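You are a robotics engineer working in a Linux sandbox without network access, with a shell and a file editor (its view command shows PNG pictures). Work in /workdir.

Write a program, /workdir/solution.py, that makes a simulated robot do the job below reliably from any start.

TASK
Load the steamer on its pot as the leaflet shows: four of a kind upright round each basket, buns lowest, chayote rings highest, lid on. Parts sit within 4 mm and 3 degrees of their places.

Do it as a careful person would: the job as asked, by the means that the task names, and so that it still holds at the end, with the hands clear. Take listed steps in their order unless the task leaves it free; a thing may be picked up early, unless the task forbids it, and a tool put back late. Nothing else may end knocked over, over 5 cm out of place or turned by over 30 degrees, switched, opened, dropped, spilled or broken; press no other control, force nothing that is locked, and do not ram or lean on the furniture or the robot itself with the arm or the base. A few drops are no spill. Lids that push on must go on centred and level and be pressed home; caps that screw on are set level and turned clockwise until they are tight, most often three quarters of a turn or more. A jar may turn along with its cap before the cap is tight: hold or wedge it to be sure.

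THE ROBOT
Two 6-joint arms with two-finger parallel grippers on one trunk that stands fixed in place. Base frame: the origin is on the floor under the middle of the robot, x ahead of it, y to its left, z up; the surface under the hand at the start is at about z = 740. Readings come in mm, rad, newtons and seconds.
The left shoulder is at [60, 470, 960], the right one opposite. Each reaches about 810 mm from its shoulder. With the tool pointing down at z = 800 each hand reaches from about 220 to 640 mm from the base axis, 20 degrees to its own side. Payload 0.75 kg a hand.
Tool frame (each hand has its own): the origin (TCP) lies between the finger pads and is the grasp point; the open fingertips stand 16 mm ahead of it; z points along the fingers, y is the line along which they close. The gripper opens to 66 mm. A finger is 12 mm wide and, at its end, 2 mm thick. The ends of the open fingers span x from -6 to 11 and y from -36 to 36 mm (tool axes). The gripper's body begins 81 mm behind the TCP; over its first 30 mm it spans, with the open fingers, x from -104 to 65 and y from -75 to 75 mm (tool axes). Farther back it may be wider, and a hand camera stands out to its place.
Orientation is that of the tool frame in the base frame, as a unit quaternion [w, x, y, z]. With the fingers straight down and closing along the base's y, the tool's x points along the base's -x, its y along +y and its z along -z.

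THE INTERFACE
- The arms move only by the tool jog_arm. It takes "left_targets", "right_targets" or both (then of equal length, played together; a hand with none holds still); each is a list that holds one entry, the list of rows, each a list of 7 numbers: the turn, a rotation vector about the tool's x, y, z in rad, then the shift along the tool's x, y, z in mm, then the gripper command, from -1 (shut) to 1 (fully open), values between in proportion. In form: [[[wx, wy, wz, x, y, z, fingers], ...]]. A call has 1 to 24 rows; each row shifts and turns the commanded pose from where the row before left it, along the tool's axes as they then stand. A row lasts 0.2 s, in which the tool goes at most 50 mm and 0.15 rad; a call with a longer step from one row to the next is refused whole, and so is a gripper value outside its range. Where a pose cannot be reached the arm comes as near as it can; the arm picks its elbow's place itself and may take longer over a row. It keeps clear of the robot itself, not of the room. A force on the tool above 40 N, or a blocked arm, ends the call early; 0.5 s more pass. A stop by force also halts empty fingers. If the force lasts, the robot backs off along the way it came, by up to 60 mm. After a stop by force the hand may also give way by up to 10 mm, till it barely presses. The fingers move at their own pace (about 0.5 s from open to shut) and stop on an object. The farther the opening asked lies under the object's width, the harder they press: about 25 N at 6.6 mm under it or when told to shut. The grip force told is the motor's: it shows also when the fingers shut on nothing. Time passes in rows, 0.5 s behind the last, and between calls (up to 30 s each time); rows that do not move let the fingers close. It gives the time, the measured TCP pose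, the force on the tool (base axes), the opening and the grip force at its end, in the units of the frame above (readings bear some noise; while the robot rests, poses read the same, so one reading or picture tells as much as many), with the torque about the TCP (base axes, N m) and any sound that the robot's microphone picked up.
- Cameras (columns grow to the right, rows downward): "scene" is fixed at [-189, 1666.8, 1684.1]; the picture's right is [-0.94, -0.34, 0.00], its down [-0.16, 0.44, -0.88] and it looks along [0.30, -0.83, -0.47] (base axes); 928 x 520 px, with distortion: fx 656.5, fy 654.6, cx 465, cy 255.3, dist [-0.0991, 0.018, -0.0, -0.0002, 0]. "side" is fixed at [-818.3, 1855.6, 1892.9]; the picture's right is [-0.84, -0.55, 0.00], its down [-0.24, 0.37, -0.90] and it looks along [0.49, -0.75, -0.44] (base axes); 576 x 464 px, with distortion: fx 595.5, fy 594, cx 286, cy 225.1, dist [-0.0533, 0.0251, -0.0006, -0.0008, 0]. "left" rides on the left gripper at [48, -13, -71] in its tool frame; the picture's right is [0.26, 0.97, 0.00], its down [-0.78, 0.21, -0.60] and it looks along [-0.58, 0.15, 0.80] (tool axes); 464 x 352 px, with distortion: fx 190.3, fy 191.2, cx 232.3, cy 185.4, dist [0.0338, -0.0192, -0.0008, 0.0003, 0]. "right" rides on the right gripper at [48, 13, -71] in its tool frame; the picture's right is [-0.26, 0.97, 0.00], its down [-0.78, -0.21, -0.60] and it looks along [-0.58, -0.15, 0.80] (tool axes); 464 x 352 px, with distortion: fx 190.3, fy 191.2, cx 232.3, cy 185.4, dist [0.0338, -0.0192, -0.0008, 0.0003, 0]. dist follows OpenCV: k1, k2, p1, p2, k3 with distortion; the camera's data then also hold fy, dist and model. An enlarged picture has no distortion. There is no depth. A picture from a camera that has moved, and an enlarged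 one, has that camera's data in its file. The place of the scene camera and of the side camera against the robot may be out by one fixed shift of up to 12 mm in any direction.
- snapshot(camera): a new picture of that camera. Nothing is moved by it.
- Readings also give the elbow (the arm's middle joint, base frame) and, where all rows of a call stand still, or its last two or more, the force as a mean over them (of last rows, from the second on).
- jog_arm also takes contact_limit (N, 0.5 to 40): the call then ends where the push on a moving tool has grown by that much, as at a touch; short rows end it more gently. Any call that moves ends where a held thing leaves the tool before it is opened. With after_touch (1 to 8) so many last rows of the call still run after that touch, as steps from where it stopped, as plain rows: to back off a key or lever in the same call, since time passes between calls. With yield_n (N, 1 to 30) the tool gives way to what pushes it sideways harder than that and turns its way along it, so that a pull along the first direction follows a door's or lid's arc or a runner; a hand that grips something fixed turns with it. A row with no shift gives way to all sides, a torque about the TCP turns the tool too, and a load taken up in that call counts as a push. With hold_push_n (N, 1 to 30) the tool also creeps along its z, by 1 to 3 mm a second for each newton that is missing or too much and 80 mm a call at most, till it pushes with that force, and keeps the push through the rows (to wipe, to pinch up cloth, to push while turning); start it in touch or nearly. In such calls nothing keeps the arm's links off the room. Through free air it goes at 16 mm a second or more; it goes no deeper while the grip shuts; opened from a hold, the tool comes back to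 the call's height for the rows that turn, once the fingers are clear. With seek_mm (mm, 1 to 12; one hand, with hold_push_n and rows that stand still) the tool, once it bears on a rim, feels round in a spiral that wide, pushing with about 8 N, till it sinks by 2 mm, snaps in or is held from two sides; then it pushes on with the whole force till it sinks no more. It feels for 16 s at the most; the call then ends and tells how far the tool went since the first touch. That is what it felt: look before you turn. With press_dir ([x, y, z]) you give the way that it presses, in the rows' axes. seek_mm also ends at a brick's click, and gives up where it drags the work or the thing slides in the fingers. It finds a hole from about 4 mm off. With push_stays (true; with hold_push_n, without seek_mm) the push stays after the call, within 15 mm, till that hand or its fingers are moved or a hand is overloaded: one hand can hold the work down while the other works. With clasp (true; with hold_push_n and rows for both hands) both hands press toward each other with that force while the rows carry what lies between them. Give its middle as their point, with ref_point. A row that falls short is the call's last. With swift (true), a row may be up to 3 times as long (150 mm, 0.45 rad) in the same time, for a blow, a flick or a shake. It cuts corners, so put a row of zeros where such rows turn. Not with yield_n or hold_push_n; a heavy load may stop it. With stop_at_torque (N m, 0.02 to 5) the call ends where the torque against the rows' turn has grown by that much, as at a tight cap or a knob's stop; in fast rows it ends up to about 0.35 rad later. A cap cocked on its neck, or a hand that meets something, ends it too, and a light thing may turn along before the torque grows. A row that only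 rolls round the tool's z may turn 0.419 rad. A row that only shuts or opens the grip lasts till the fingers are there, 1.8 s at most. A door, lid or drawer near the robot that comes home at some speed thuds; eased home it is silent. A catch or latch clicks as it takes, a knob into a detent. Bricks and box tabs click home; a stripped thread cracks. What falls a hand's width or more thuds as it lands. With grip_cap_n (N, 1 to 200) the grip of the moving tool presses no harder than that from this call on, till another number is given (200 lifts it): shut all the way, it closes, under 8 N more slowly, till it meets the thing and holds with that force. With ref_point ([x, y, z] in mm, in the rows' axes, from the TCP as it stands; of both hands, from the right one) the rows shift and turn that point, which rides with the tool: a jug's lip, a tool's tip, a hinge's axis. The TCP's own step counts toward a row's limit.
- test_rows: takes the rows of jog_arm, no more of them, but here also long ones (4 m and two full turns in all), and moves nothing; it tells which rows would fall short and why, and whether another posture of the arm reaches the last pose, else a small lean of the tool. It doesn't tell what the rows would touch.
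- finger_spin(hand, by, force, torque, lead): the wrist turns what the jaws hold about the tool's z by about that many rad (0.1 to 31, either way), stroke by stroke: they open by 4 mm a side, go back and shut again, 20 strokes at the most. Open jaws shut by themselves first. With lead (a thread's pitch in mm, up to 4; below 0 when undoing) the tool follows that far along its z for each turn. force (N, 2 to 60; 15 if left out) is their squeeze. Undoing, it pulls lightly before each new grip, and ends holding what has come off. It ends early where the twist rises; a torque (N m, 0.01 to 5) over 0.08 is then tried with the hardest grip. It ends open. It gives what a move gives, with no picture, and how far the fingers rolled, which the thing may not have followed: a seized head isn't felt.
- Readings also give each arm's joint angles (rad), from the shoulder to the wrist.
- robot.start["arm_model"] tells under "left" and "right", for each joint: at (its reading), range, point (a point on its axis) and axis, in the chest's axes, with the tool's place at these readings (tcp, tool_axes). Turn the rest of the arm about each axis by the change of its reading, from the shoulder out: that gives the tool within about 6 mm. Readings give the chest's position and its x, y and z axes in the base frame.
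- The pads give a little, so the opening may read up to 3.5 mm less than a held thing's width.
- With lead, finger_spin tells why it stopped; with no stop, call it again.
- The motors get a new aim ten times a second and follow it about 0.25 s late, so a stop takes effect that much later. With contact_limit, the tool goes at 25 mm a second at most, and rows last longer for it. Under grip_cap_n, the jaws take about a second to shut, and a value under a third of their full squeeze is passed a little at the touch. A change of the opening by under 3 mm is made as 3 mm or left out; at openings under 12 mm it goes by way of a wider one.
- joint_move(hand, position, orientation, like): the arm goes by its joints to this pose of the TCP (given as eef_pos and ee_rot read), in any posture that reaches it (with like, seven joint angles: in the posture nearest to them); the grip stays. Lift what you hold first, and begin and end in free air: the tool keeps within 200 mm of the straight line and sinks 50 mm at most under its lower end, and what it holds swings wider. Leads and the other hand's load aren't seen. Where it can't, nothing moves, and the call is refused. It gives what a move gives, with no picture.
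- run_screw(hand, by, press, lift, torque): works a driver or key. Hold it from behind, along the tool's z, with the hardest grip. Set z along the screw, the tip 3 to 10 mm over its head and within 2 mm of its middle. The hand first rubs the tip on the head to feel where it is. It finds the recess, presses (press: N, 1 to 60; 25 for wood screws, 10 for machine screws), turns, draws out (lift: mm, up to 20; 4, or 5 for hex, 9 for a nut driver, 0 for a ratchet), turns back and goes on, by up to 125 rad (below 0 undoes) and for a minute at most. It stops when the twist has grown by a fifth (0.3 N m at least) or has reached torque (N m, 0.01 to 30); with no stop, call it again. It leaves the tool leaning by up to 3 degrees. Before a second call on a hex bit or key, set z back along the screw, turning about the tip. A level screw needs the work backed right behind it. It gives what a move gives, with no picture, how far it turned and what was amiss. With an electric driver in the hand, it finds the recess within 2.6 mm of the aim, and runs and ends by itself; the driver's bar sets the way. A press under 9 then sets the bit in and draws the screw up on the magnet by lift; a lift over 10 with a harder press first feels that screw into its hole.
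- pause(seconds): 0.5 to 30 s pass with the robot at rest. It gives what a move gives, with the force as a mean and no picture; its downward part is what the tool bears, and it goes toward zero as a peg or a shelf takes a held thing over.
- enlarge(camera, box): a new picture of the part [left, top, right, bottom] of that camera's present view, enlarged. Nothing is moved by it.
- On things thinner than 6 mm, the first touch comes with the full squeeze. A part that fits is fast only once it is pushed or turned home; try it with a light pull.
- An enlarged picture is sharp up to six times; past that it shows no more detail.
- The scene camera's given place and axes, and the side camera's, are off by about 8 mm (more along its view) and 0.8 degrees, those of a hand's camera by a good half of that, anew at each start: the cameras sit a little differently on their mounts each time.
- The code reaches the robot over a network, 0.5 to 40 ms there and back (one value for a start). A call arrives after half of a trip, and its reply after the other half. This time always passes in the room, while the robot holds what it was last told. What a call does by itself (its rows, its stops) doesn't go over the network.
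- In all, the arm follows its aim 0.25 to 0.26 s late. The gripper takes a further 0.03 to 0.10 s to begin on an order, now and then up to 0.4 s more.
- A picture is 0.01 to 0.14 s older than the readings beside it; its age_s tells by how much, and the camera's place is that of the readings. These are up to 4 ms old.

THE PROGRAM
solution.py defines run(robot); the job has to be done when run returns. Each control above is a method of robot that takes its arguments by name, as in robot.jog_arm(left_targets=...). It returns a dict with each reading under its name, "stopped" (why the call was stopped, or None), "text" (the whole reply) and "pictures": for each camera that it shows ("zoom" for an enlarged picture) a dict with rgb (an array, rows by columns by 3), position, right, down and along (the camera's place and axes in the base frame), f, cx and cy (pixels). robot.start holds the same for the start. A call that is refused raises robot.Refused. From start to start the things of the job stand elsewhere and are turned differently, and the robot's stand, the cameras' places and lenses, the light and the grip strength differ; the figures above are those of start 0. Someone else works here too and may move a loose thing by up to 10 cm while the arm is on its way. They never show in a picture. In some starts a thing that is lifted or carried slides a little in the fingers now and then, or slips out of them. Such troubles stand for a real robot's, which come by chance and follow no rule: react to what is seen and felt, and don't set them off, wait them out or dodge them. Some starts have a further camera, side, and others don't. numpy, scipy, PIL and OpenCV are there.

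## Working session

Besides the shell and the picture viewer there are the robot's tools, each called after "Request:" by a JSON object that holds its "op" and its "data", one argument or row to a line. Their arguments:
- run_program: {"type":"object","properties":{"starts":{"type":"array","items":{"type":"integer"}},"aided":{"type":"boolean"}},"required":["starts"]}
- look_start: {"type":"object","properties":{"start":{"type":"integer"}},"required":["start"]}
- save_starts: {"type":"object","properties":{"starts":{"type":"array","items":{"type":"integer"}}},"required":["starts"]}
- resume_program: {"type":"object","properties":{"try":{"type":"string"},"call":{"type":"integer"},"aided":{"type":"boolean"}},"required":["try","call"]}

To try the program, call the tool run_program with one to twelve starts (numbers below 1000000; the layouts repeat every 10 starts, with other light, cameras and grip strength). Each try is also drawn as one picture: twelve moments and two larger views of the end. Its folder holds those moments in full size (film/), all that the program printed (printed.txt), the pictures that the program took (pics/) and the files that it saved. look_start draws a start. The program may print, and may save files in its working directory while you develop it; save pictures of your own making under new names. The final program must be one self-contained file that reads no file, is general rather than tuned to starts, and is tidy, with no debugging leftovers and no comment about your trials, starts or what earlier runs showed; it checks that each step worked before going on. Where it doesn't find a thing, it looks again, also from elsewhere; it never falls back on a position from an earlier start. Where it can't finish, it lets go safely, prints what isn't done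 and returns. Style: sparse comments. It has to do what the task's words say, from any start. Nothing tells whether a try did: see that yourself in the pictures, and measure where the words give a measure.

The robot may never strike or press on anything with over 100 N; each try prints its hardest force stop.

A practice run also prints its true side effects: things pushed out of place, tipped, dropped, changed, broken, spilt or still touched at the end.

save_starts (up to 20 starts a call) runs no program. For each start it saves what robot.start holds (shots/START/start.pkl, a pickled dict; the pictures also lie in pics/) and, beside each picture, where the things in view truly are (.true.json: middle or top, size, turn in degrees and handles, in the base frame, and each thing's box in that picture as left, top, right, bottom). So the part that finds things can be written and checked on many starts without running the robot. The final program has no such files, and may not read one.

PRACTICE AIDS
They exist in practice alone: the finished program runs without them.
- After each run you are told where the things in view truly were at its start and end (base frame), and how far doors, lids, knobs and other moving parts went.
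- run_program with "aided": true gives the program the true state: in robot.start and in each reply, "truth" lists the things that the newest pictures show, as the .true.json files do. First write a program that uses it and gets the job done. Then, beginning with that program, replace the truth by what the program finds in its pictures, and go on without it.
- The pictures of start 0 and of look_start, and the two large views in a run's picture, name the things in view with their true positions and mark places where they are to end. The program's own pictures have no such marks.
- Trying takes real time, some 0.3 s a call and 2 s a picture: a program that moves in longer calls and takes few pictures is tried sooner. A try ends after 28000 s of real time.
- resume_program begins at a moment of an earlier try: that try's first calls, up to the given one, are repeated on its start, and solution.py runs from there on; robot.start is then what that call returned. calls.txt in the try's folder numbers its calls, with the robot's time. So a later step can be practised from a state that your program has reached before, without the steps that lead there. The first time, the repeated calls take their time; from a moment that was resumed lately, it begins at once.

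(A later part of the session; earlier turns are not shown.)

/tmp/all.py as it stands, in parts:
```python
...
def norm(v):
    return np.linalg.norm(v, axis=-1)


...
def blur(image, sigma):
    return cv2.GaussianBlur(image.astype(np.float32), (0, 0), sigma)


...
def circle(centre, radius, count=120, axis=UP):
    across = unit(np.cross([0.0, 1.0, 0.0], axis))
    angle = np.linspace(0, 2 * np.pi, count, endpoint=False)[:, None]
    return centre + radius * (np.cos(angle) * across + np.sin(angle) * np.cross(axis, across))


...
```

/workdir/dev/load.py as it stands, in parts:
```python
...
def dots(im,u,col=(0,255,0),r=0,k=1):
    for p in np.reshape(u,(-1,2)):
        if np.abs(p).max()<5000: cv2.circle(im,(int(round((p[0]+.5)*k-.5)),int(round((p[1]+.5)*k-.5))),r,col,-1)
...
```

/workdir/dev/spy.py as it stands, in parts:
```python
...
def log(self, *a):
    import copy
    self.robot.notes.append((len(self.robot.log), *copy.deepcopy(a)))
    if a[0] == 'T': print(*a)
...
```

View /workdir/v/a.png

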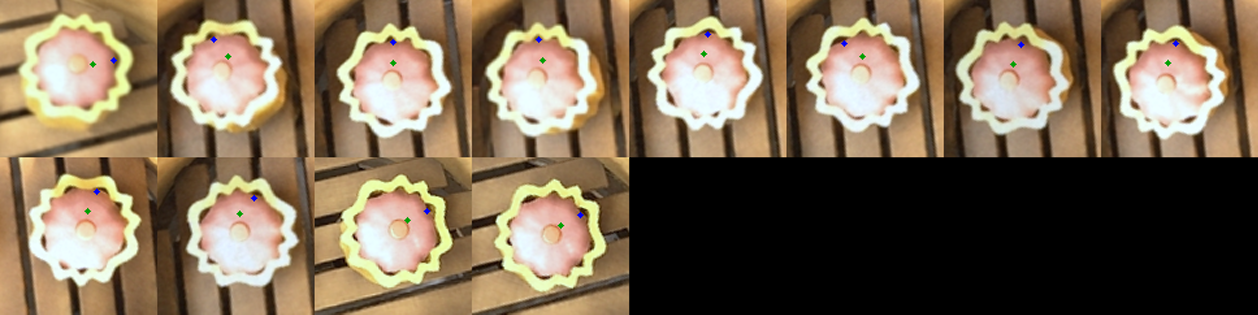

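```bash
cd /workdir && wc -l src/*.py && cat src/c_b_food.py
```

```text
   216 src/a_geo.py
   230 src/b_view.py
   176 src/c_a_ware.py
   247 src/c_b_food.py
    91 src/d_calib.py
   327 src/e_arm.py
   320 src/f_scene.py
   306 src/g_ware.py
   276 src/h_food.py
   143 src/i_job.py
  2332 total


# ---------------------------------------------------------------- food

@dataclass
class Food:
    """Measures of one kind; profile holds (radius, height) pairs, and heights count from its middle.

    The pads hold it at the height grip, or lower by deeper where there is room.
    """
    profile: np.ndarray
    width: float
    grip: float
    deeper: float
    rough: float
    topples: float
    lies: float
    dot: float = 0.0

    @property
    def foot(self):
        return -self.profile[0, 1]

    def extent(self, rise):
        """How far the body reaches along directions with this part along its axis."""
        return (np.sqrt(1 - rise.clip(-1, 1)[..., None] ** 2) * self.profile[:, 0] + rise[..., None] * self.profile[:, 1]).max(-1)


FOODS = {
    'bun': Food(np.array([[9, -14.8], [14.3, -12.4], [16.8, -8.9], [17.3, -4], [16.7, 1], [14.5, 5.9], [4.5, 14.8]]),
                width=34.0, grip=-2.0, deeper=2.5, rough=1.6, topples=0.95, lies=2.3),
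    'dumpling': Food(np.array([[11, -16], [14.2, -13], [15.8, 11], [4, 16]]),
                     width=30.0, grip=4.5, deeper=4.0, rough=2.3, topples=0.55, lies=1.57, dot=15.3),
    'chayote': Food(np.array([[15.3, -13.1], [16.9, -10.9], [17.1, 9.4], [2.5, 13.3]]),
                    width=33.0, grip=6.0, deeper=5.0, rough=1.9, topples=0.6, lies=1.57, dot=13.5),
}


def ramp(value, low, high):
    return np.clip((value - low) / (high - low), 0, 1)


def colour_maps(view, kind, pixels):
    """A map that is high on this kind of food, and one that is high on the filling."""
    red, yellow, rgb = sample(view.redness, pixels), sample(view.yellowness, pixels), sample(view.rgb, pixels)
    if kind == 'bun':
        return 1.6 * np.log(rgb[..., 2] + 10) - ramp(np.abs(red) + yellow, 0.15, 0.45), 0 * red
    filling = ramp(red - yellow, 0.08, 0.18) * ramp(red, 0.08, 0.16)
    if kind == 'chayote':
        return ramp(-red, -0.04, 0.05) * ramp(yellow, 0.08, 0.2), filling
    return ramp(yellow - 1.8 * red, 0.12, 0.36) * ramp(red, -0.06, 0.0), filling


def spot_food(view, kinds, centre, half, front=0.0):
    """Rough places of the food in a level square, on a table that begins at x = front."""
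    points, pixels, seen = view.plan_view(centre, half, 2.0)
    whole = cv2.filter2D(seen.astype(np.float32), -1, disc(0, 20, 2)) > 0.97
    whole &= points[..., 0] > front - 10
    seen &= view.on_plane(pixels, TABLE)[..., 0] > front + 4
    ring = np.round(circle(np.zeros(3), 16, 12)[:, :2]).astype(int)
    found = []
    for kind in kinds:
        body, filling = colour_maps(view, kind, pixels)
        inside = cv2.filter2D(body, -1, disc(0, 12 if kind == 'bun' else 18, 2))
        around = np.sort([np.roll(np.where(seen, blur(body, 1.5), np.median(body[seen]) if seen.any() else 0), shift, (0, 1))
                          for shift in ring], 0)[-4]
        score = (inside - around) * whole
        if kind == 'bun':
            colour = cv2.filter2D(sample(np.abs(view.redness) + np.abs(view.yellowness), pixels), -1, disc(0, 10, 2))
            score *= 0.45 * (colour < 0.24)
        else:
            score += 0.6 * np.minimum(cv2.filter2D(filling, -1, disc(0, 18, 2)), score.clip(0))
        found += [(score[i, j], Thing(kind, points[i, j], np.eye(3))) for i, j in peaks(score, 0.25, 13)]
    found.sort(key=lambda pair: -pair[0])
    return [thing for k, (_, thing) in enumerate(found) if all(norm(thing.at - other.at) > 24 for _, other in found[:k])]


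@dataclass
class Outline:
    """What one view shows of a piece of food: rays to its edge, filling and dot, and the axis of its pleats."""
    view: View
    middle: np.ndarray
    rays: np.ndarray
    tried: int
    filling: np.ndarray = None
    dot: np.ndarray = None
    pleats: np.ndarray = None


def all_directions(count):
    k = np.arange(count)
    z = 1 - 2 * k / (count - 1)
    return heading(2.39996 * k) * np.sqrt(1 - z * z)[:, None] + z[:, None] * UP


def pleat_axis(shade, flat, usable):
    """The axis, in the picture's frame, of which the creases on a bun are meridians."""
    down, right = np.gradient(blur(shade, 1.3))
    (yy, xy), (_, xx) = np.gradient(down), np.gradient(right)
    bend = xx - yy + 2j * xy
    depth = (xx + yy + np.abs(bend)) / 2
    crease = (depth > 0.25) & (norm(flat) < 13.5) & usable
    weights, across = np.minimum(depth, np.abs(bend)).clip(0, 1.5)[crease], heading(np.angle(bend[crease]) / 2)
    normals = np.c_[flat[crease], np.sqrt(15 ** 2 - norm(flat[crease]) ** 2)] / 15
    across = unit(across - (across * normals).sum(1, keepdims=True) * normals)
    axes = all_directions(800)
    rise = axes @ normals.T
    score = ((np.exp(-(axes @ across.T) ** 2 / (1.03 - rise ** 2) / 0.06) - 0.17) * weights * ramp(rise, -0.1, 0.5)).sum(1)
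    return axes[score.argmax()] if score.max() > 100 else None


def brightest(view):
    return max(np.percentile(view.rgb[..., 1], 99.7), 215)


def outline(view, kind, near, reach):
    step, half = 0.4, 28.0 + reach
    frame, grain = tipped(unit(view.at - near)), (near - view.at) @ view.axes[:, 2] / view.focal[0]
    offsets = np.arange(-half, half + step / 2, step)
    flat = np.stack(np.meshgrid(offsets, offsets), -1)
    pixels = view.project(near + flat @ frame[:, :2].T)
    free, rgb = sample(view.free, pixels), sample(view.rgb, pixels)
    body, filling = colour_maps(view, kind, pixels)
    if kind != 'bun':
        body = np.maximum(body, cv2.dilate(filling, np.uint8(disc(0, step * round(1 + 5 * np.clip(grain, 0, 2)), step) > 0)))
        body = cv2.morphologyEx(body, cv2.MORPH_CLOSE, np.uint8(disc(0, 3.2, step) > 0))
    inside = cv2.filter2D(np.where(free > 0.99, body, body.mean()), -1, disc(0, 17, step))
    slopes = np.dstack(np.gradient(blur(body, 1.5))[::-1]) * (blur(free, 2) > 0.98)[..., None]
    slopes /= norm(slopes)[..., None] + 0.03
    band = disc(14.5, 20, step)
    outward = unit(np.dstack(np.mgrid[:len(band), :len(band)][::-1]) - (len(band) - 1) / 2 + 1e-6)
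    inside = 0.3 * inside - 3 * sum(cv2.filter2D(slopes[..., k].astype(np.float32), -1, band * outward[..., k]) for k in (0, 1))
    middle = flat.reshape(-1, 2)[np.where(norm(flat) <= reach, inside - 2e-4 * norm(flat) ** 2, -np.inf).argmax()]
    if kind != 'bun':
        white = brightest(view)
        glare = ramp(rgb[..., 1] / white, 0.86, 0.95) * ramp(rgb[..., 1] - rgb[..., 0], -14, -4)
        body = np.max([body, glare, ramp(rgb.min(-1) / white, 0.78, 0.9)], 0)

    def ray(spot):
        return unit(near + spot @ frame[:, :2].T - view.at)

    radii, ways = np.arange(8.0, 27.0, step / 2), heading(degrees(0, 354, 6))[:, :2]
    spokes = middle + ways[:, None] * radii[:, None]
    falls = -gaussian_filter1d(sample(blur(body, 0.8), (spokes + half) / step), 2, axis=1, order=1) * 5
    best = (falls.clip(0, 0.5) * (1 + 0.04 * radii) + 0.2 * falls).argmax(1)
    rows, open_view = np.arange(len(best)), sample(free, (spokes + half) / step) > 0.99
    in_sight = open_view[:, radii < 19].all(1)
    good = in_sight & open_view[rows, np.minimum(best + 4, len(radii) - 1)] & (falls[rows, best] > 0.15)
    bleed = (0.4 if kind == 'bun' else 0.8) * grain
    found = Outline(view, ray(middle), ray((spokes[rows, best] - bleed * ways)[good]), in_sight.sum())
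    filling = filling * (norm(flat - middle) < 21) * (free > 0.99)
    area = filling.sum() * step ** 2
    if kind == 'bun':
        axis = pleat_axis(rgb[..., 2], flat - middle, free > 0.99)
        found.pleats = None if axis is None else frame @ axis
    elif area > 25:
        centre = np.tensordot(filling, flat) / filling.sum()
        found.filling = ray(centre)
        warmth = np.log((rgb[..., 0] + 10) / (rgb[..., 2] + 10))
        ring = np.sort([np.roll(blur(warmth, 1.5), shift, (0, 1)) for shift in circle(np.zeros(3), 11, 8)[:, :2].round().astype(int)], 0)
        score = (blur(warmth, 3) - ring[-2]) * (norm(flat - centre) < 7)
        if area > 130 and score.max() > 0.08:
            weights = (score - score.max() / 2).clip(0) * (norm(flat - flat.reshape(-1, 2)[score.argmax()]) < 4)
            found.dot = ray(np.tensordot(weights, flat) / weights.sum())
    return found


def fit_food(outlines, near, firm, sure):
    """The pose that best explains the outlines, and the share of their edge that it fits.

    The rows of firm weigh the shift from the piece near, and sure the turn away from its axis (None keeps the axis).
    """
    kind, axis = near.kind, near.axes[:, 2]
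    food, fans, eyes, spots = FOODS[kind], [], [], []
    for seen in outlines:
        outward = unit(seen.rays * (seen.rays @ seen.middle)[:, None] - seen.middle)
        swing = degrees(-48, 48, 8)[:, None]
        fans.append(outward[:, None] * np.cos(swing) + np.cross(seen.rays, outward)[:, None] * np.sin(swing))
        eyes.append(np.tile(seen.view.at, (len(seen.rays), 1)))
        for ray, height, weight in ((seen.filling, food.dot - 4.5, 0.7), (seen.dot, food.dot, 3.0)):
            if ray is not None:
                spots += [(normal, normal @ seen.view.at, height, weight) for normal in tipped(ray)[:, :2].T]
    fans = np.concatenate(fans)
    if len(fans) < 12:
        return None, 0.0
    levels = (fans * np.concatenate(eyes)[:, None]).sum(-1)
    fixed = [(row / norm(row), row @ near.at / norm(row), 0, norm(row)) for row in firm]
    normals, offsets, heights, weights = (np.array(column) for column in zip(*spots, *fixed))
    soft = np.arange(len(weights)) < len(spots)
    axes, centre = np.vstack([axis, all_directions(160)]) if sure else axis[None], near.at
    for spread in (0.15, 0.05, 0.017, 0.0) if sure else (0.0,):
        reaches = levels - food.extent(np.einsum('ai,rki->ark', axes, fans))
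        goals = offsets - heights * (axes @ normals.T)
        centres = np.tile(centre, (len(axes), 1))
        for scale in (4, 2, 1, 1):
            gaps = reaches - np.einsum('ai,rki->ark', centres, fans)
            rows = np.concatenate([fans[np.arange(len(fans)), gaps.argmax(-1)], np.tile(normals, (len(axes), 1, 1))], 1)
            misses = np.c_[gaps.max(-1), goals - centres @ normals.T]
            scales = np.r_[np.full(len(fans), scale), np.where(soft, 3 * scale / weights, 1e3)]
            trust = np.r_[np.ones(len(fans)), weights ** 2] / (1 + (misses / scales) ** 2)
            weighted = np.swapaxes(rows * trust[..., None], 1, 2)
            centres = centres + np.linalg.solve(weighted @ rows, weighted @ misses[..., None])[..., 0]
        costs = (np.r_[np.ones(len(fans)), weights ** 2] * scales ** 2 * np.log1p((misses / scales) ** 2)).sum(1)
        costs += (sure or 0) * np.minimum(1 - axes @ axis, 0.1)
        for seen in outlines:
            facing = -axes @ seen.middle
            if seen.pleats is not None:
                costs += 200 * np.minimum(1 - axes @ seen.pleats, 0.3)
            elif seen.filling is not None:
                costs += 40 * ramp(-facing, 0.2, 0.5)
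            else:
                costs += (15 if kind == 'bun' else 40) * ramp(facing, 0.1, 0.5)
        best = costs.argmin()
        centre, top = centres[best], axes[best]
        axes = unit(top + spread * np.stack(grid(*[np.arange(-2, 3)] * 2), -1) @ tipped(top)[:, :2].T)
    share = (np.abs(misses[best, :len(fans)]) < food.rough).sum() / sum(seen.tried for seen in outlines)
    return Thing(kind, centre, tipped(top)), share


def food_in(views, near, reach, firm=np.diag([0.02, 0.02, 0.8]), sure=30, least=0.62, slack=0.15):
    """A piece of food, measured within reach of where it is thought to be; a turn under slack is put down to noise."""
    outlines = [outline(view, near.kind, near.at, reach) for view in views]
    piece, share = fit_food(outlines, near, firm, sure)
    if share > least:
        return fit_food(outlines, near, firm, None)[0] if piece.axes[:, 2] @ near.axes[:, 2] > np.cos(slack) else piece


def colours_of(view, piece, radius):
    """The colours in a disc round a piece's middle."""
    flat = square(radius, 1.0).reshape(-1, 2)
    pixels = view.project(piece.at + flat[norm(flat) < radius] @ tipped(unit(view.at - piece.at))[:, :2].T)
    return sample(blur(view.rgb, 0.7), pixels)[sample(view.free, pixels) > 0.99]


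def burnt_out(view, piece):
    """Whether overexposure hides the pleats or the filling."""
    green = colours_of(view, piece, 13)[:, 1]
    return (green > 0.96 * brightest(view)).sum() > (0.85 if piece.kind == 'bun' else 0.45) * len(green)


def kind_of(view, piece):
    """What a measured piece is, by its colour; overexposure is taken for white."""
    red, yellow = -np.diff(np.log(np.minimum(colours_of(view, piece, 16), 255 * view.model.white.min()) + 4)).T
    if ((red < -0.075) & (yellow > 0.3)).mean() > 0.015:
        return 'chayote'
    vivid = (red > np.maximum(yellow + 0.05, 0.06)) | (yellow - 1.8 * red > 0.17)
    return 'dumpling' if vivid.mean() + (red + yellow > 0.3).mean() > 0.32 else 'bun'
```

```bash
cd /workdir && cat src/h_food.py
```

```text
# ---------------------------------------------------------------- serving the food

LEANS, ASLANT = degrees(-45, 60, 5), 0.22
HAND_AXES = tool_axes(*np.meshgrid(degrees(0, 355, 5), LEANS, indexing='ij'))
DROPS = np.array([0.8, 3.0, 6.0, 10.0])


def opening_for(piece):
    return FOODS[piece.kind].width + (7.5 if piece.tilt < ASLANT else 15)


def pads_on(piece, depth=0.0):
    """Where the middle of the finger pads is to be."""
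    grip, axis = FOODS[piece.kind].grip - depth, piece.axes[:, 2]
    return piece.at + min(grip, grip * max(axis[2], 0)) * axis + 2 * (piece.tilt > ASLANT) * UP


@dataclass
class Options:
    """Poses of a hand and their ratings; on a grid, the hand's lean runs along the last axis of these."""
    rating: np.ndarray
    p: np.ndarray
    R: np.ndarray

    def __getitem__(self, which):
        return Options(self.rating[which], self.p[which], np.broadcast_to(self.R, self.p.shape + (3,))[which])

    def best_by_lean(self):
        leans = np.arange(len(LEANS))
        return self[np.unravel_index(self.rating.reshape(-1, len(leans)).argmax(0), self.rating.shape[:-1]) + (leans,)]


@dataclass
class Turn:
    """A way to take a piece and put it down; slant is the angle that is left to the axis aimed at."""
    rating: float
    slant: float = np.pi
    arm: Arm = None
    taking: Options = None
    setting: Options = None


class Server(Stacker):
    """Either hand serves; food that it cannot reach is handed on by way of the table."""

    def slots(self, kind, share=0.5):
        """The four places in the top basket, round a middle that lies between the pot's and the basket's."""
        pot, top = self.stack[0], self.stack[-1]
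        middle = at_height(pot.at + share * (top.at - pot.at), top.at[2] - BASKET_DEPTH + FOODS[kind].foot)
        return middle + SLOT_RADIUS * heading(pot.yaw + degrees(45, 315, 90))

    def misfit(self, piece, kind):
        off = max(norm(self.slots(kind, share) - piece.at).min() for share in (0, 1))
        return off + 100 * (piece.kind != kind or piece.tilt > ASLANT)

    def basket_posts(self, pieces, but):
        top = self.stack[-1].at
        return [Post(top, *BASKET_BAND, top[2] - BASKET_DEPTH)] + [posts_of(piece)[0] for piece in pieces if piece is not but]

    def ways_to_take(self, arm, piece, depth=0.0):
        p, axis, penalty = pads_on(piece, depth) - HAND_AXES @ PAD, piece.axes[:, 2], 0
        ground = piece.at[2] - FOODS[piece.kind].extent(-axis[2:])[0]
        if piece in self.served:
            aside, up = (part[:, None, None, None] for part in grid((0, -3.5, 3.5), (0, 3)))
            p = p + aside * np.cross(HAND_AXES[..., 1], UP) + up * UP
            posts, penalty = self.basket_posts(self.served, piece), 0.4 * (np.abs(aside) + up)[..., 0]
        else:
            posts = self.posts(piece)
        skew = np.abs(np.sin(2 * np.arcsin((HAND_AXES[..., 1] @ axis).clip(-1, 1))))
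        rating = ease(arm, p, np.broadcast_to(HAND_AXES, p.shape + (3,)), opening_for(piece), posts, [], 50, ground)
        return Options(self.vary(rating - (4 if piece.kind == 'bun' else 9) * skew - penalty), p, HAND_AXES)

    def ways_to_set(self, arm, piece, posts, depth=0.0):
        """For each lean, the best pose that lets go of a piece a little over where it is to stand."""
        p = pads_on(piece, depth) + DROPS[:, None, None, None] * UP - HAND_AXES @ PAD
        rating = ease(arm, p, np.broadcast_to(HAND_AXES, p.shape + (3,)), opening_for(piece), posts, [], 50, piece.at[2] - FOODS[piece.kind].foot)
        return Options(rating - 0.8 * (DROPS - DROPS[0])[:, None, None], p, HAND_AXES).best_by_lean()

    def slot_ratings(self, kind):
        """How well each arm can fill each slot when the other three are full."""
        pieces = [Thing(kind, slot, np.eye(3)) for slot in self.slots(kind)]
        return np.array([[self.ways_to_set(arm, piece, self.basket_posts(pieces, piece)).rating.max() for piece in pieces]
                         for arm in self.arms])

    def spare_spots(self, piece):
        """Free places to put a piece down, beginning with the one that both hands reach best."""
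        points = self.ground
        cost = np.max([apart(points, arm.shoulder) for arm in self.arms], 0) + 1e3 * ((points[:, 0] < 225) | (self.room < 28))
        cost += 6 * (55 - self.room).clip(0) + 4 * (160 - apart(points, self.stack[0].at)).clip(0)
        for thing in self.loose:
            if thing is not piece:
                cost += 12 * ((75 if thing.kind in FOODS else 135) - apart(points, thing.at)).clip(0)
        spots = []
        while len(spots) < 5 and cost.min() < 1000:
            spots.append(points[cost.argmin()])
            cost += 1e3 * (apart(points, spots[-1]) < 75)
        if not spots:
            raise Trouble('there is no room to put food down')
        return spots

    def examine_food(self, piece):
        """Measures a loose piece from the side, and from another side too if it lies askew."""
        arm, eyes, views = self.nearer_arm(piece.at + [0, 50, 0]), [], []
        for _ in range(3):
            self.aim_at(arm, piece.at, 160, 0.9, eyes)
            view = arm.look_closely(surroundings(piece))
            eyes.append(view.at)
            seen = food_in(views + [view], piece, 18, np.diag([0.02, 0.02, 0.15]), 10)
            self.log('examine', arm.side, piece, seen)
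            if not seen:
                views.clear()
                self.seek(piece, lambda: self.notice_food(arm.look(), piece.at, 160))
                continue
            piece.at, piece.axes, kind = seen.at, seen.axes, kind_of(view, seen)
            if kind != piece.kind and kind in self.kinds_left():
                piece.kind = kind
                raise Trouble(f'a {kind} was taken for something else')
            if piece.tilt < 0.15 or views:
                piece.axes = piece.axes if piece.tilt > ASLANT else np.eye(3)
                return self.notice_food(arm.look(), piece.at, 120, piece)
            views.append(view)
        if not views:
            self.phantoms.append(piece.at)
            self.lose(piece, 'is not where it was')

    def look_past(self, arm):
        """A view past the held piece, whose place between the fingers is measured on the way."""
        piece, R, view = arm.holding(), arm.pose()[1], arm.look()
        seen = food_in([view], piece, 8, R.T * [[0.05], [3.0], [1.5]], 300, 0.45, 0.3)
        self.log('hand', piece, seen, None if not seen else (seen.at - piece.at) @ R)
        if seen and norm(seen.at - piece.at) < 10:
            piece.at = seen.at
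            arm.hold(piece)
        view.hide(piece.hull())
        return view

    def best_turn(self, piece, axis, settings, depth=0.0):
        """The way that brings a piece nearest to an axis, given each arm's ways to put it down."""
        best, topples = Turn(-np.inf), FOODS[piece.kind].topples
        for arm, setting in zip(self.arms, settings):
            taking = self.ways_to_take(arm, piece, depth)
            taking, setting = taking[taking.rating > -4], setting[setting.rating > -6]
            if taking.rating.size and setting.rating.size:
                slant = np.arccos((piece.axes[:, 2] @ taking.R @ (axis @ setting.R).T).clip(-1, 1))
                rating = joint_rating(taking.rating[:, None], setting.rating) - 12 * slant - 25 * ramp(slant, topples - 0.3, topples + 0.05)
                i, j = np.unravel_index(rating.argmax(), rating.shape)
                if rating[i, j] > best.rating:
                    best = Turn(rating[i, j], slant[i, j], arm, taking[i], setting[j])
        return best

    def plan_aside(self, piece, spot):
        """Stands a piece up if one move can, and else lays it down pointing the way from which one move can."""
        food = FOODS[piece.kind]
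        standing = Thing(piece.kind, spot + food.foot * UP, np.eye(3))
        for depth in (food.deeper, 0.0) if piece.tilt < ASLANT else (0.0,):
            upright = [self.ways_to_set(arm, standing, self.posts(piece), depth) for arm in self.arms]
            direct = self.best_turn(piece, UP, upright, depth)
            if direct.rating > 2:
                break
        if direct.rating > -5 or piece.tilt < food.topples:
            return direct
        loose, self.loose = self.loose, [thing for thing in self.loose if thing is not piece]
        try:
            at = spot + food.extent(-np.cos([food.lies]))[0] * UP
            lying = [Thing(piece.kind, at, about(2, yaw) @ about(1, food.lies)) for yaw in degrees(0, 330, 30)]
            rating, goal = max(((self.best_turn(goal, UP, upright).rating, goal) for goal in lying), key=lambda pair: pair[0])
            settings = [self.ways_to_take(arm, goal) for arm in self.arms]
        finally:
            self.loose = loose
        detour = self.best_turn(piece, goal.axes[:, 2], settings)
        detour.rating = min(rating, detour.rating + 15) - 10
        return max(direct, detour, key=lambda plan: plan.rating)

    def set_aside(self, piece):
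        """Puts a piece down between the hands, as nearly upright as it can be turned."""
        food, opening, plans = FOODS[piece.kind], opening_for(piece), []
        for spot in self.spare_spots(piece):
            plans.append((self.plan_aside(piece, spot), spot))
            if plans[-1][0].rating > -5:
                break
        plan, spot = max(plans, key=lambda pair: pair[0].rating)
        if not plan.arm:
            raise Trouble(f'no grip was found for a {piece.kind}')
        arm, R = plan.arm, plan.setting.R
        self.log('aside', arm.side, piece, spot, plan.rating, np.degrees([np.arcsin(-plan.taking.R[2, 0]), np.arcsin(-R[2, 0]), plan.slant]))
        self.take(arm, piece, plan.taking.p, plan.taking.R, opening, 50)
        arm.rise(60)
        self.move(arm, plan.setting.p + 50 * UP, R, 0.65)
        self.notice_food(self.look_past(arm), spot, 70)
        if any(apart(thing.at, spot) < 48 for thing in self.loose):
            raise Trouble('the place for putting food down is taken')
        p = spot + (food.extent(-piece.axes[2:, 2])[0] + DROPS[0]) * UP - R @ arm.grip.point
        arm.lower(at_height(p, max(p[2], plan.setting.p[2] - 1)), R, arm.grip.point, 3, 1.5, 2)
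        self.leave(arm, opening, 50, self.loose)
        piece.at, piece.axes = at_height(piece.at, spot[2] + food.foot), np.eye(3)

    def set_in_slot(self, arm, index, p, R, depth):
        """Lowers the held piece to its slot, correcting the pose p, R by sight, and measures it there."""
        piece = arm.held
        lift = (p + R @ PAD - self.slots(piece.kind)[index])[2] - FOODS[piece.kind].grip + depth
        self.move(arm, p + 50 * UP, R, 0.65)
        before = self.stack[-1].at
        if not self.track_stack(self.look_past(arm), 11):
            self.unsure = True
            raise Trouble('the steamer is not where it was')
        self.log('rim', self.stack[-1].at - before)
        slot = self.slots(piece.kind)[index]
        miss = arm.lower(slot + lift * UP - R @ arm.grip.point, R, arm.grip.point, 0.8, 1.5, 1.0)
        self.log('slot', arm.side, index, miss, arm.holding().at - slot)
        if norm(miss) > 5:
            raise Trouble(f'a {piece.kind} did not get down into the basket')
        self.leave(arm, opening_for(piece), 50, self.served)
        piece.at, piece.axes = at_height(piece.at, slot[2]), np.eye(3)
        view = arm.look()
        self.track_stack(view, 16)
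        self.unsure = not self.measure_served(view, piece) or piece.tilt > ASLANT
        self.log('left', piece, self.unsure, piece.at - self.slots(piece.kind)[index])

    def measure_served(self, view, piece):
        """Measures a piece in the top basket; tells whether it was seen."""
        level = self.stack[-1].at[2] - BASKET_DEPTH + FOODS[piece.kind].foot
        near, sure = Thing(piece.kind, at_height(piece.at, level), np.eye(3)), 60
        if piece in self.served and piece.tilt < ASLANT:
            sure = (90 if piece.kind == 'bun' else 250) * (1 + 1.5 * burnt_out(view, near))
        seen = food_in([view], near, 12, np.diag([0.02, 0.02, 2.0]), sure, 0.55, 0.75)
        if seen:
            piece.at, piece.axes = seen.at, seen.axes
        return seen is not None

    def check_basket(self):
        """Looks into the top basket and notes what lies there; a piece that has fallen or gone calls for a second look."""
        top, standing = self.stack[-1], sum(piece.tilt < ASLANT for piece in self.served)
        arm = self.nearer_arm(top.at)
        self.aim_at(arm, top.at - 20 * UP, 200 + 50 * (self.setbacks % 2), 1.45)
        view = arm.look_closely(circle(top.at, 90))
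        if not self.track_stack(view):
            self.find_stack()
            raise Trouble('the steamer has been moved')
        found = []
        for piece in self.served + spot_food(view, self.kinds_left(), top.at - 25 * UP, 100):
            if (all(apart(piece.at, other.at) > 24 for other in found) and apart(piece.at, top.at) < 62
                    and self.measure_served(view, piece) and all(apart(piece.at, other.at) > 24 for other in found)):
                if piece not in self.served and kind_of(view, piece) in self.kinds_left():
                    piece.kind = kind_of(view, piece)
                found.append(piece)
        self.log('check', [self.misfit(piece, piece.kind) for piece in found], *found)
        if sum(piece.tilt < ASLANT for piece in found) < standing and not self.setbacks:
            raise Trouble('not all the food was seen upright in the basket')
        self.served[:], self.unsure = found, False

    def serve(self, kind, piece):
        """Takes a piece to a slot if one hand can do that well, and else to the table between the hands."""
        slots, ratings = self.slots(kind), self.slot_ratings(kind)
        free = [i for i in range(4) if all(apart(other.at, slots[i]) > 33 for other in self.served if other is not piece)]
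        if piece.kind != kind or piece.tilt > ASLANT or not free:
            return self.set_aside(piece)
        index = min(free, key=lambda i: ratings[:, i].max() - 100 * (apart(piece.at, slots[i]) < 15))
        direct = piece in self.served or apart(piece.at, self.spare_spots(piece)[0]) < 25
        plans = []
        for (arm, able), depth in itertools.product(zip(self.arms, ratings[:, index]), (0.0, FOODS[kind].deeper)):
            if direct or able > ratings[:, index].max() - 1:
                taking = self.ways_to_take(arm, piece, depth).best_by_lean()
                setting = self.ways_to_set(arm, Thing(kind, slots[index], np.eye(3)), self.basket_posts(self.served, piece), depth)
                rating = joint_rating(taking.rating, setting.rating)
                i = rating.argmax()
                if min(taking.rating[i], setting.rating[i]) > (3 if depth else -5 if direct else min(able - 1.5, 2)):
                    plans.append((rating[i] + depth, arm, taking[i], setting[i], depth))
        if not plans or self.setbacks > 1 and not direct:
            return self.set_aside(piece)
        rating, arm, taking, setting, depth = max(plans, key=lambda plan: plan[0])
        self.log('direct', arm.side, piece, index, [rating, piece in self.served, np.arcsin(-setting.R[2, 0]), depth])
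        self.take(arm, piece, taking.p, taking.R, opening_for(piece), 50)
        arm.rise(60)
        self.set_in_slot(arm, index, setting.p, setting.R, depth)
```

```bash
cd /workdir && cat /tmp/k7.py; cat dev/sub.py; cat dev/build.sh
```

```text
exec(open('/tmp/z3.py').read().split("            o=outline")[0]+"""
            if k=='bun': continue
            step,half=.4,40.;frame=tipped(unit(v.at-near.at));offs=np.arange(-half,half+step/2,step);flat=np.stack(np.meshgrid(offs,offs),-1)
            pix=v.project(near.at+flat@frame[:,:2].T);o=outline(v,k,near.at,12)
            def fl(r): return None if r is None else (v.at+r*((near.at-v.at)@frame[:,2]/(r@frame[:,2]))-near.at)@frame[:,:2]
            cases.append(dict(run=r['run'],k=r['k'],kind=k,rgb=sample(v.rgb,pix)[40:-40,40:-40].astype(np.float16),fill=colour_maps(v,k,pix)[1][40:-40,40:-40].astype(np.float16),dot=fl(o.dot),true=fl(unit(c+off+FOODS[k].dot*UP-v.at)),centre=fl(o.filling),top=brightest(v)))
pickle.dump(cases,open('/tmp/dots.pkl','wb'))
bad=[c for c in cases if c['dot'] is not None and norm(c['dot']-c['true'])>3.5];print(len(cases),len(bad),sum(c['dot'] is None for c in cases))
ims=[]
for c in bad[:24]:
    im=c['rgb'].astype(np.float32).clip(0,255).astype(np.uint8).copy();dots(im,(c['dot']+24)/.4,(0,0,255),2);dots(im,(c['centre']+24)/.4,(0,160,0),2);ims.append(im)
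sheet(ims,8,'a',1.3)
""")
def sub(p,*pairs):
    p='/workdir/src/'+p;s=open(p).read()
    for a,b in pairs:
        assert s.count(a)==1,(p,a,s.count(a));s=s.replace(a,b)
    open(p,'w').write(s)
#!/bin/bash
cd /workdir; cat src/?_*.py > solution.py; for f in "$@"; do cat dev/$f.py >> solution.py; done; python3 -m py_compile solution.py && wc -l solution.py
```

```bash
cd /workdir && cat > /tmp/k8.py <<'EOF'
import pickle,numpy as np,cv2,glob
exec(''.join(open(f).read() for f in sorted(glob.glob('/workdir/src/[abc]_*.py'))))
cases=pickle.load(open('/tmp/dots.pkl','rb'))
step=.4
def run(mode):
    res=[]
    for c in cases:
        rgb=c['rgb'].astype(np.float32);n=len(rgb);offs=(np.arange(n)-(n-1)/2)*step;flat=np.stack(np.meshgrid(offs,offs),-1)
        if c['centre'] is None: res.append(np.nan);continue
        centre=c['centre'];area=c['fill'].astype(float).sum()*step**2
        warmth = np.log((rgb[..., 0] + 10) / (rgb[..., 2] + 10))
        ring = np.sort([np.roll(blur(warmth, 1.5), shift, (0, 1)) for shift in circle(np.zeros(3), 11, 8)[:, :2].round().astype(int)], 0)
        score = (blur(warmth, 3) - ring[-2]) * (norm(flat - centre) < 7)
        if mode>=2:
            red=blur(rgb[...,0],2)
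            score*= red>0.8*np.percentile(red[norm(flat-centre)<7],75)
        peak=flat.reshape(-1, 2)[score.argmax()]
        if area > 130 and score.max() > 0.08 and (mode%2==0 or norm(peak-centre)<6.3):
            weights = (score - score.max() / 2).clip(0) * (norm(flat - peak) < 4)
            res.append(norm(np.tensordot(weights, flat) / weights.sum()-c['true']))
        else: res.append(np.nan)
    res=np.array(res);print(mode,(res>3.5).sum(),np.isnan(res).sum(),np.nanpercentile(res,[50,90,99]).round(2))
for m in range(4): run(m)
EOF
python3 /tmp/k8.py
```

```text
0 12 23 [ 0.93  1.95 10.64]
1 2 33 [0.93 1.89 3.09]
2 6 24 [0.93 1.92 3.47]
3 3 27 [0.93 1.89 3.18]
```

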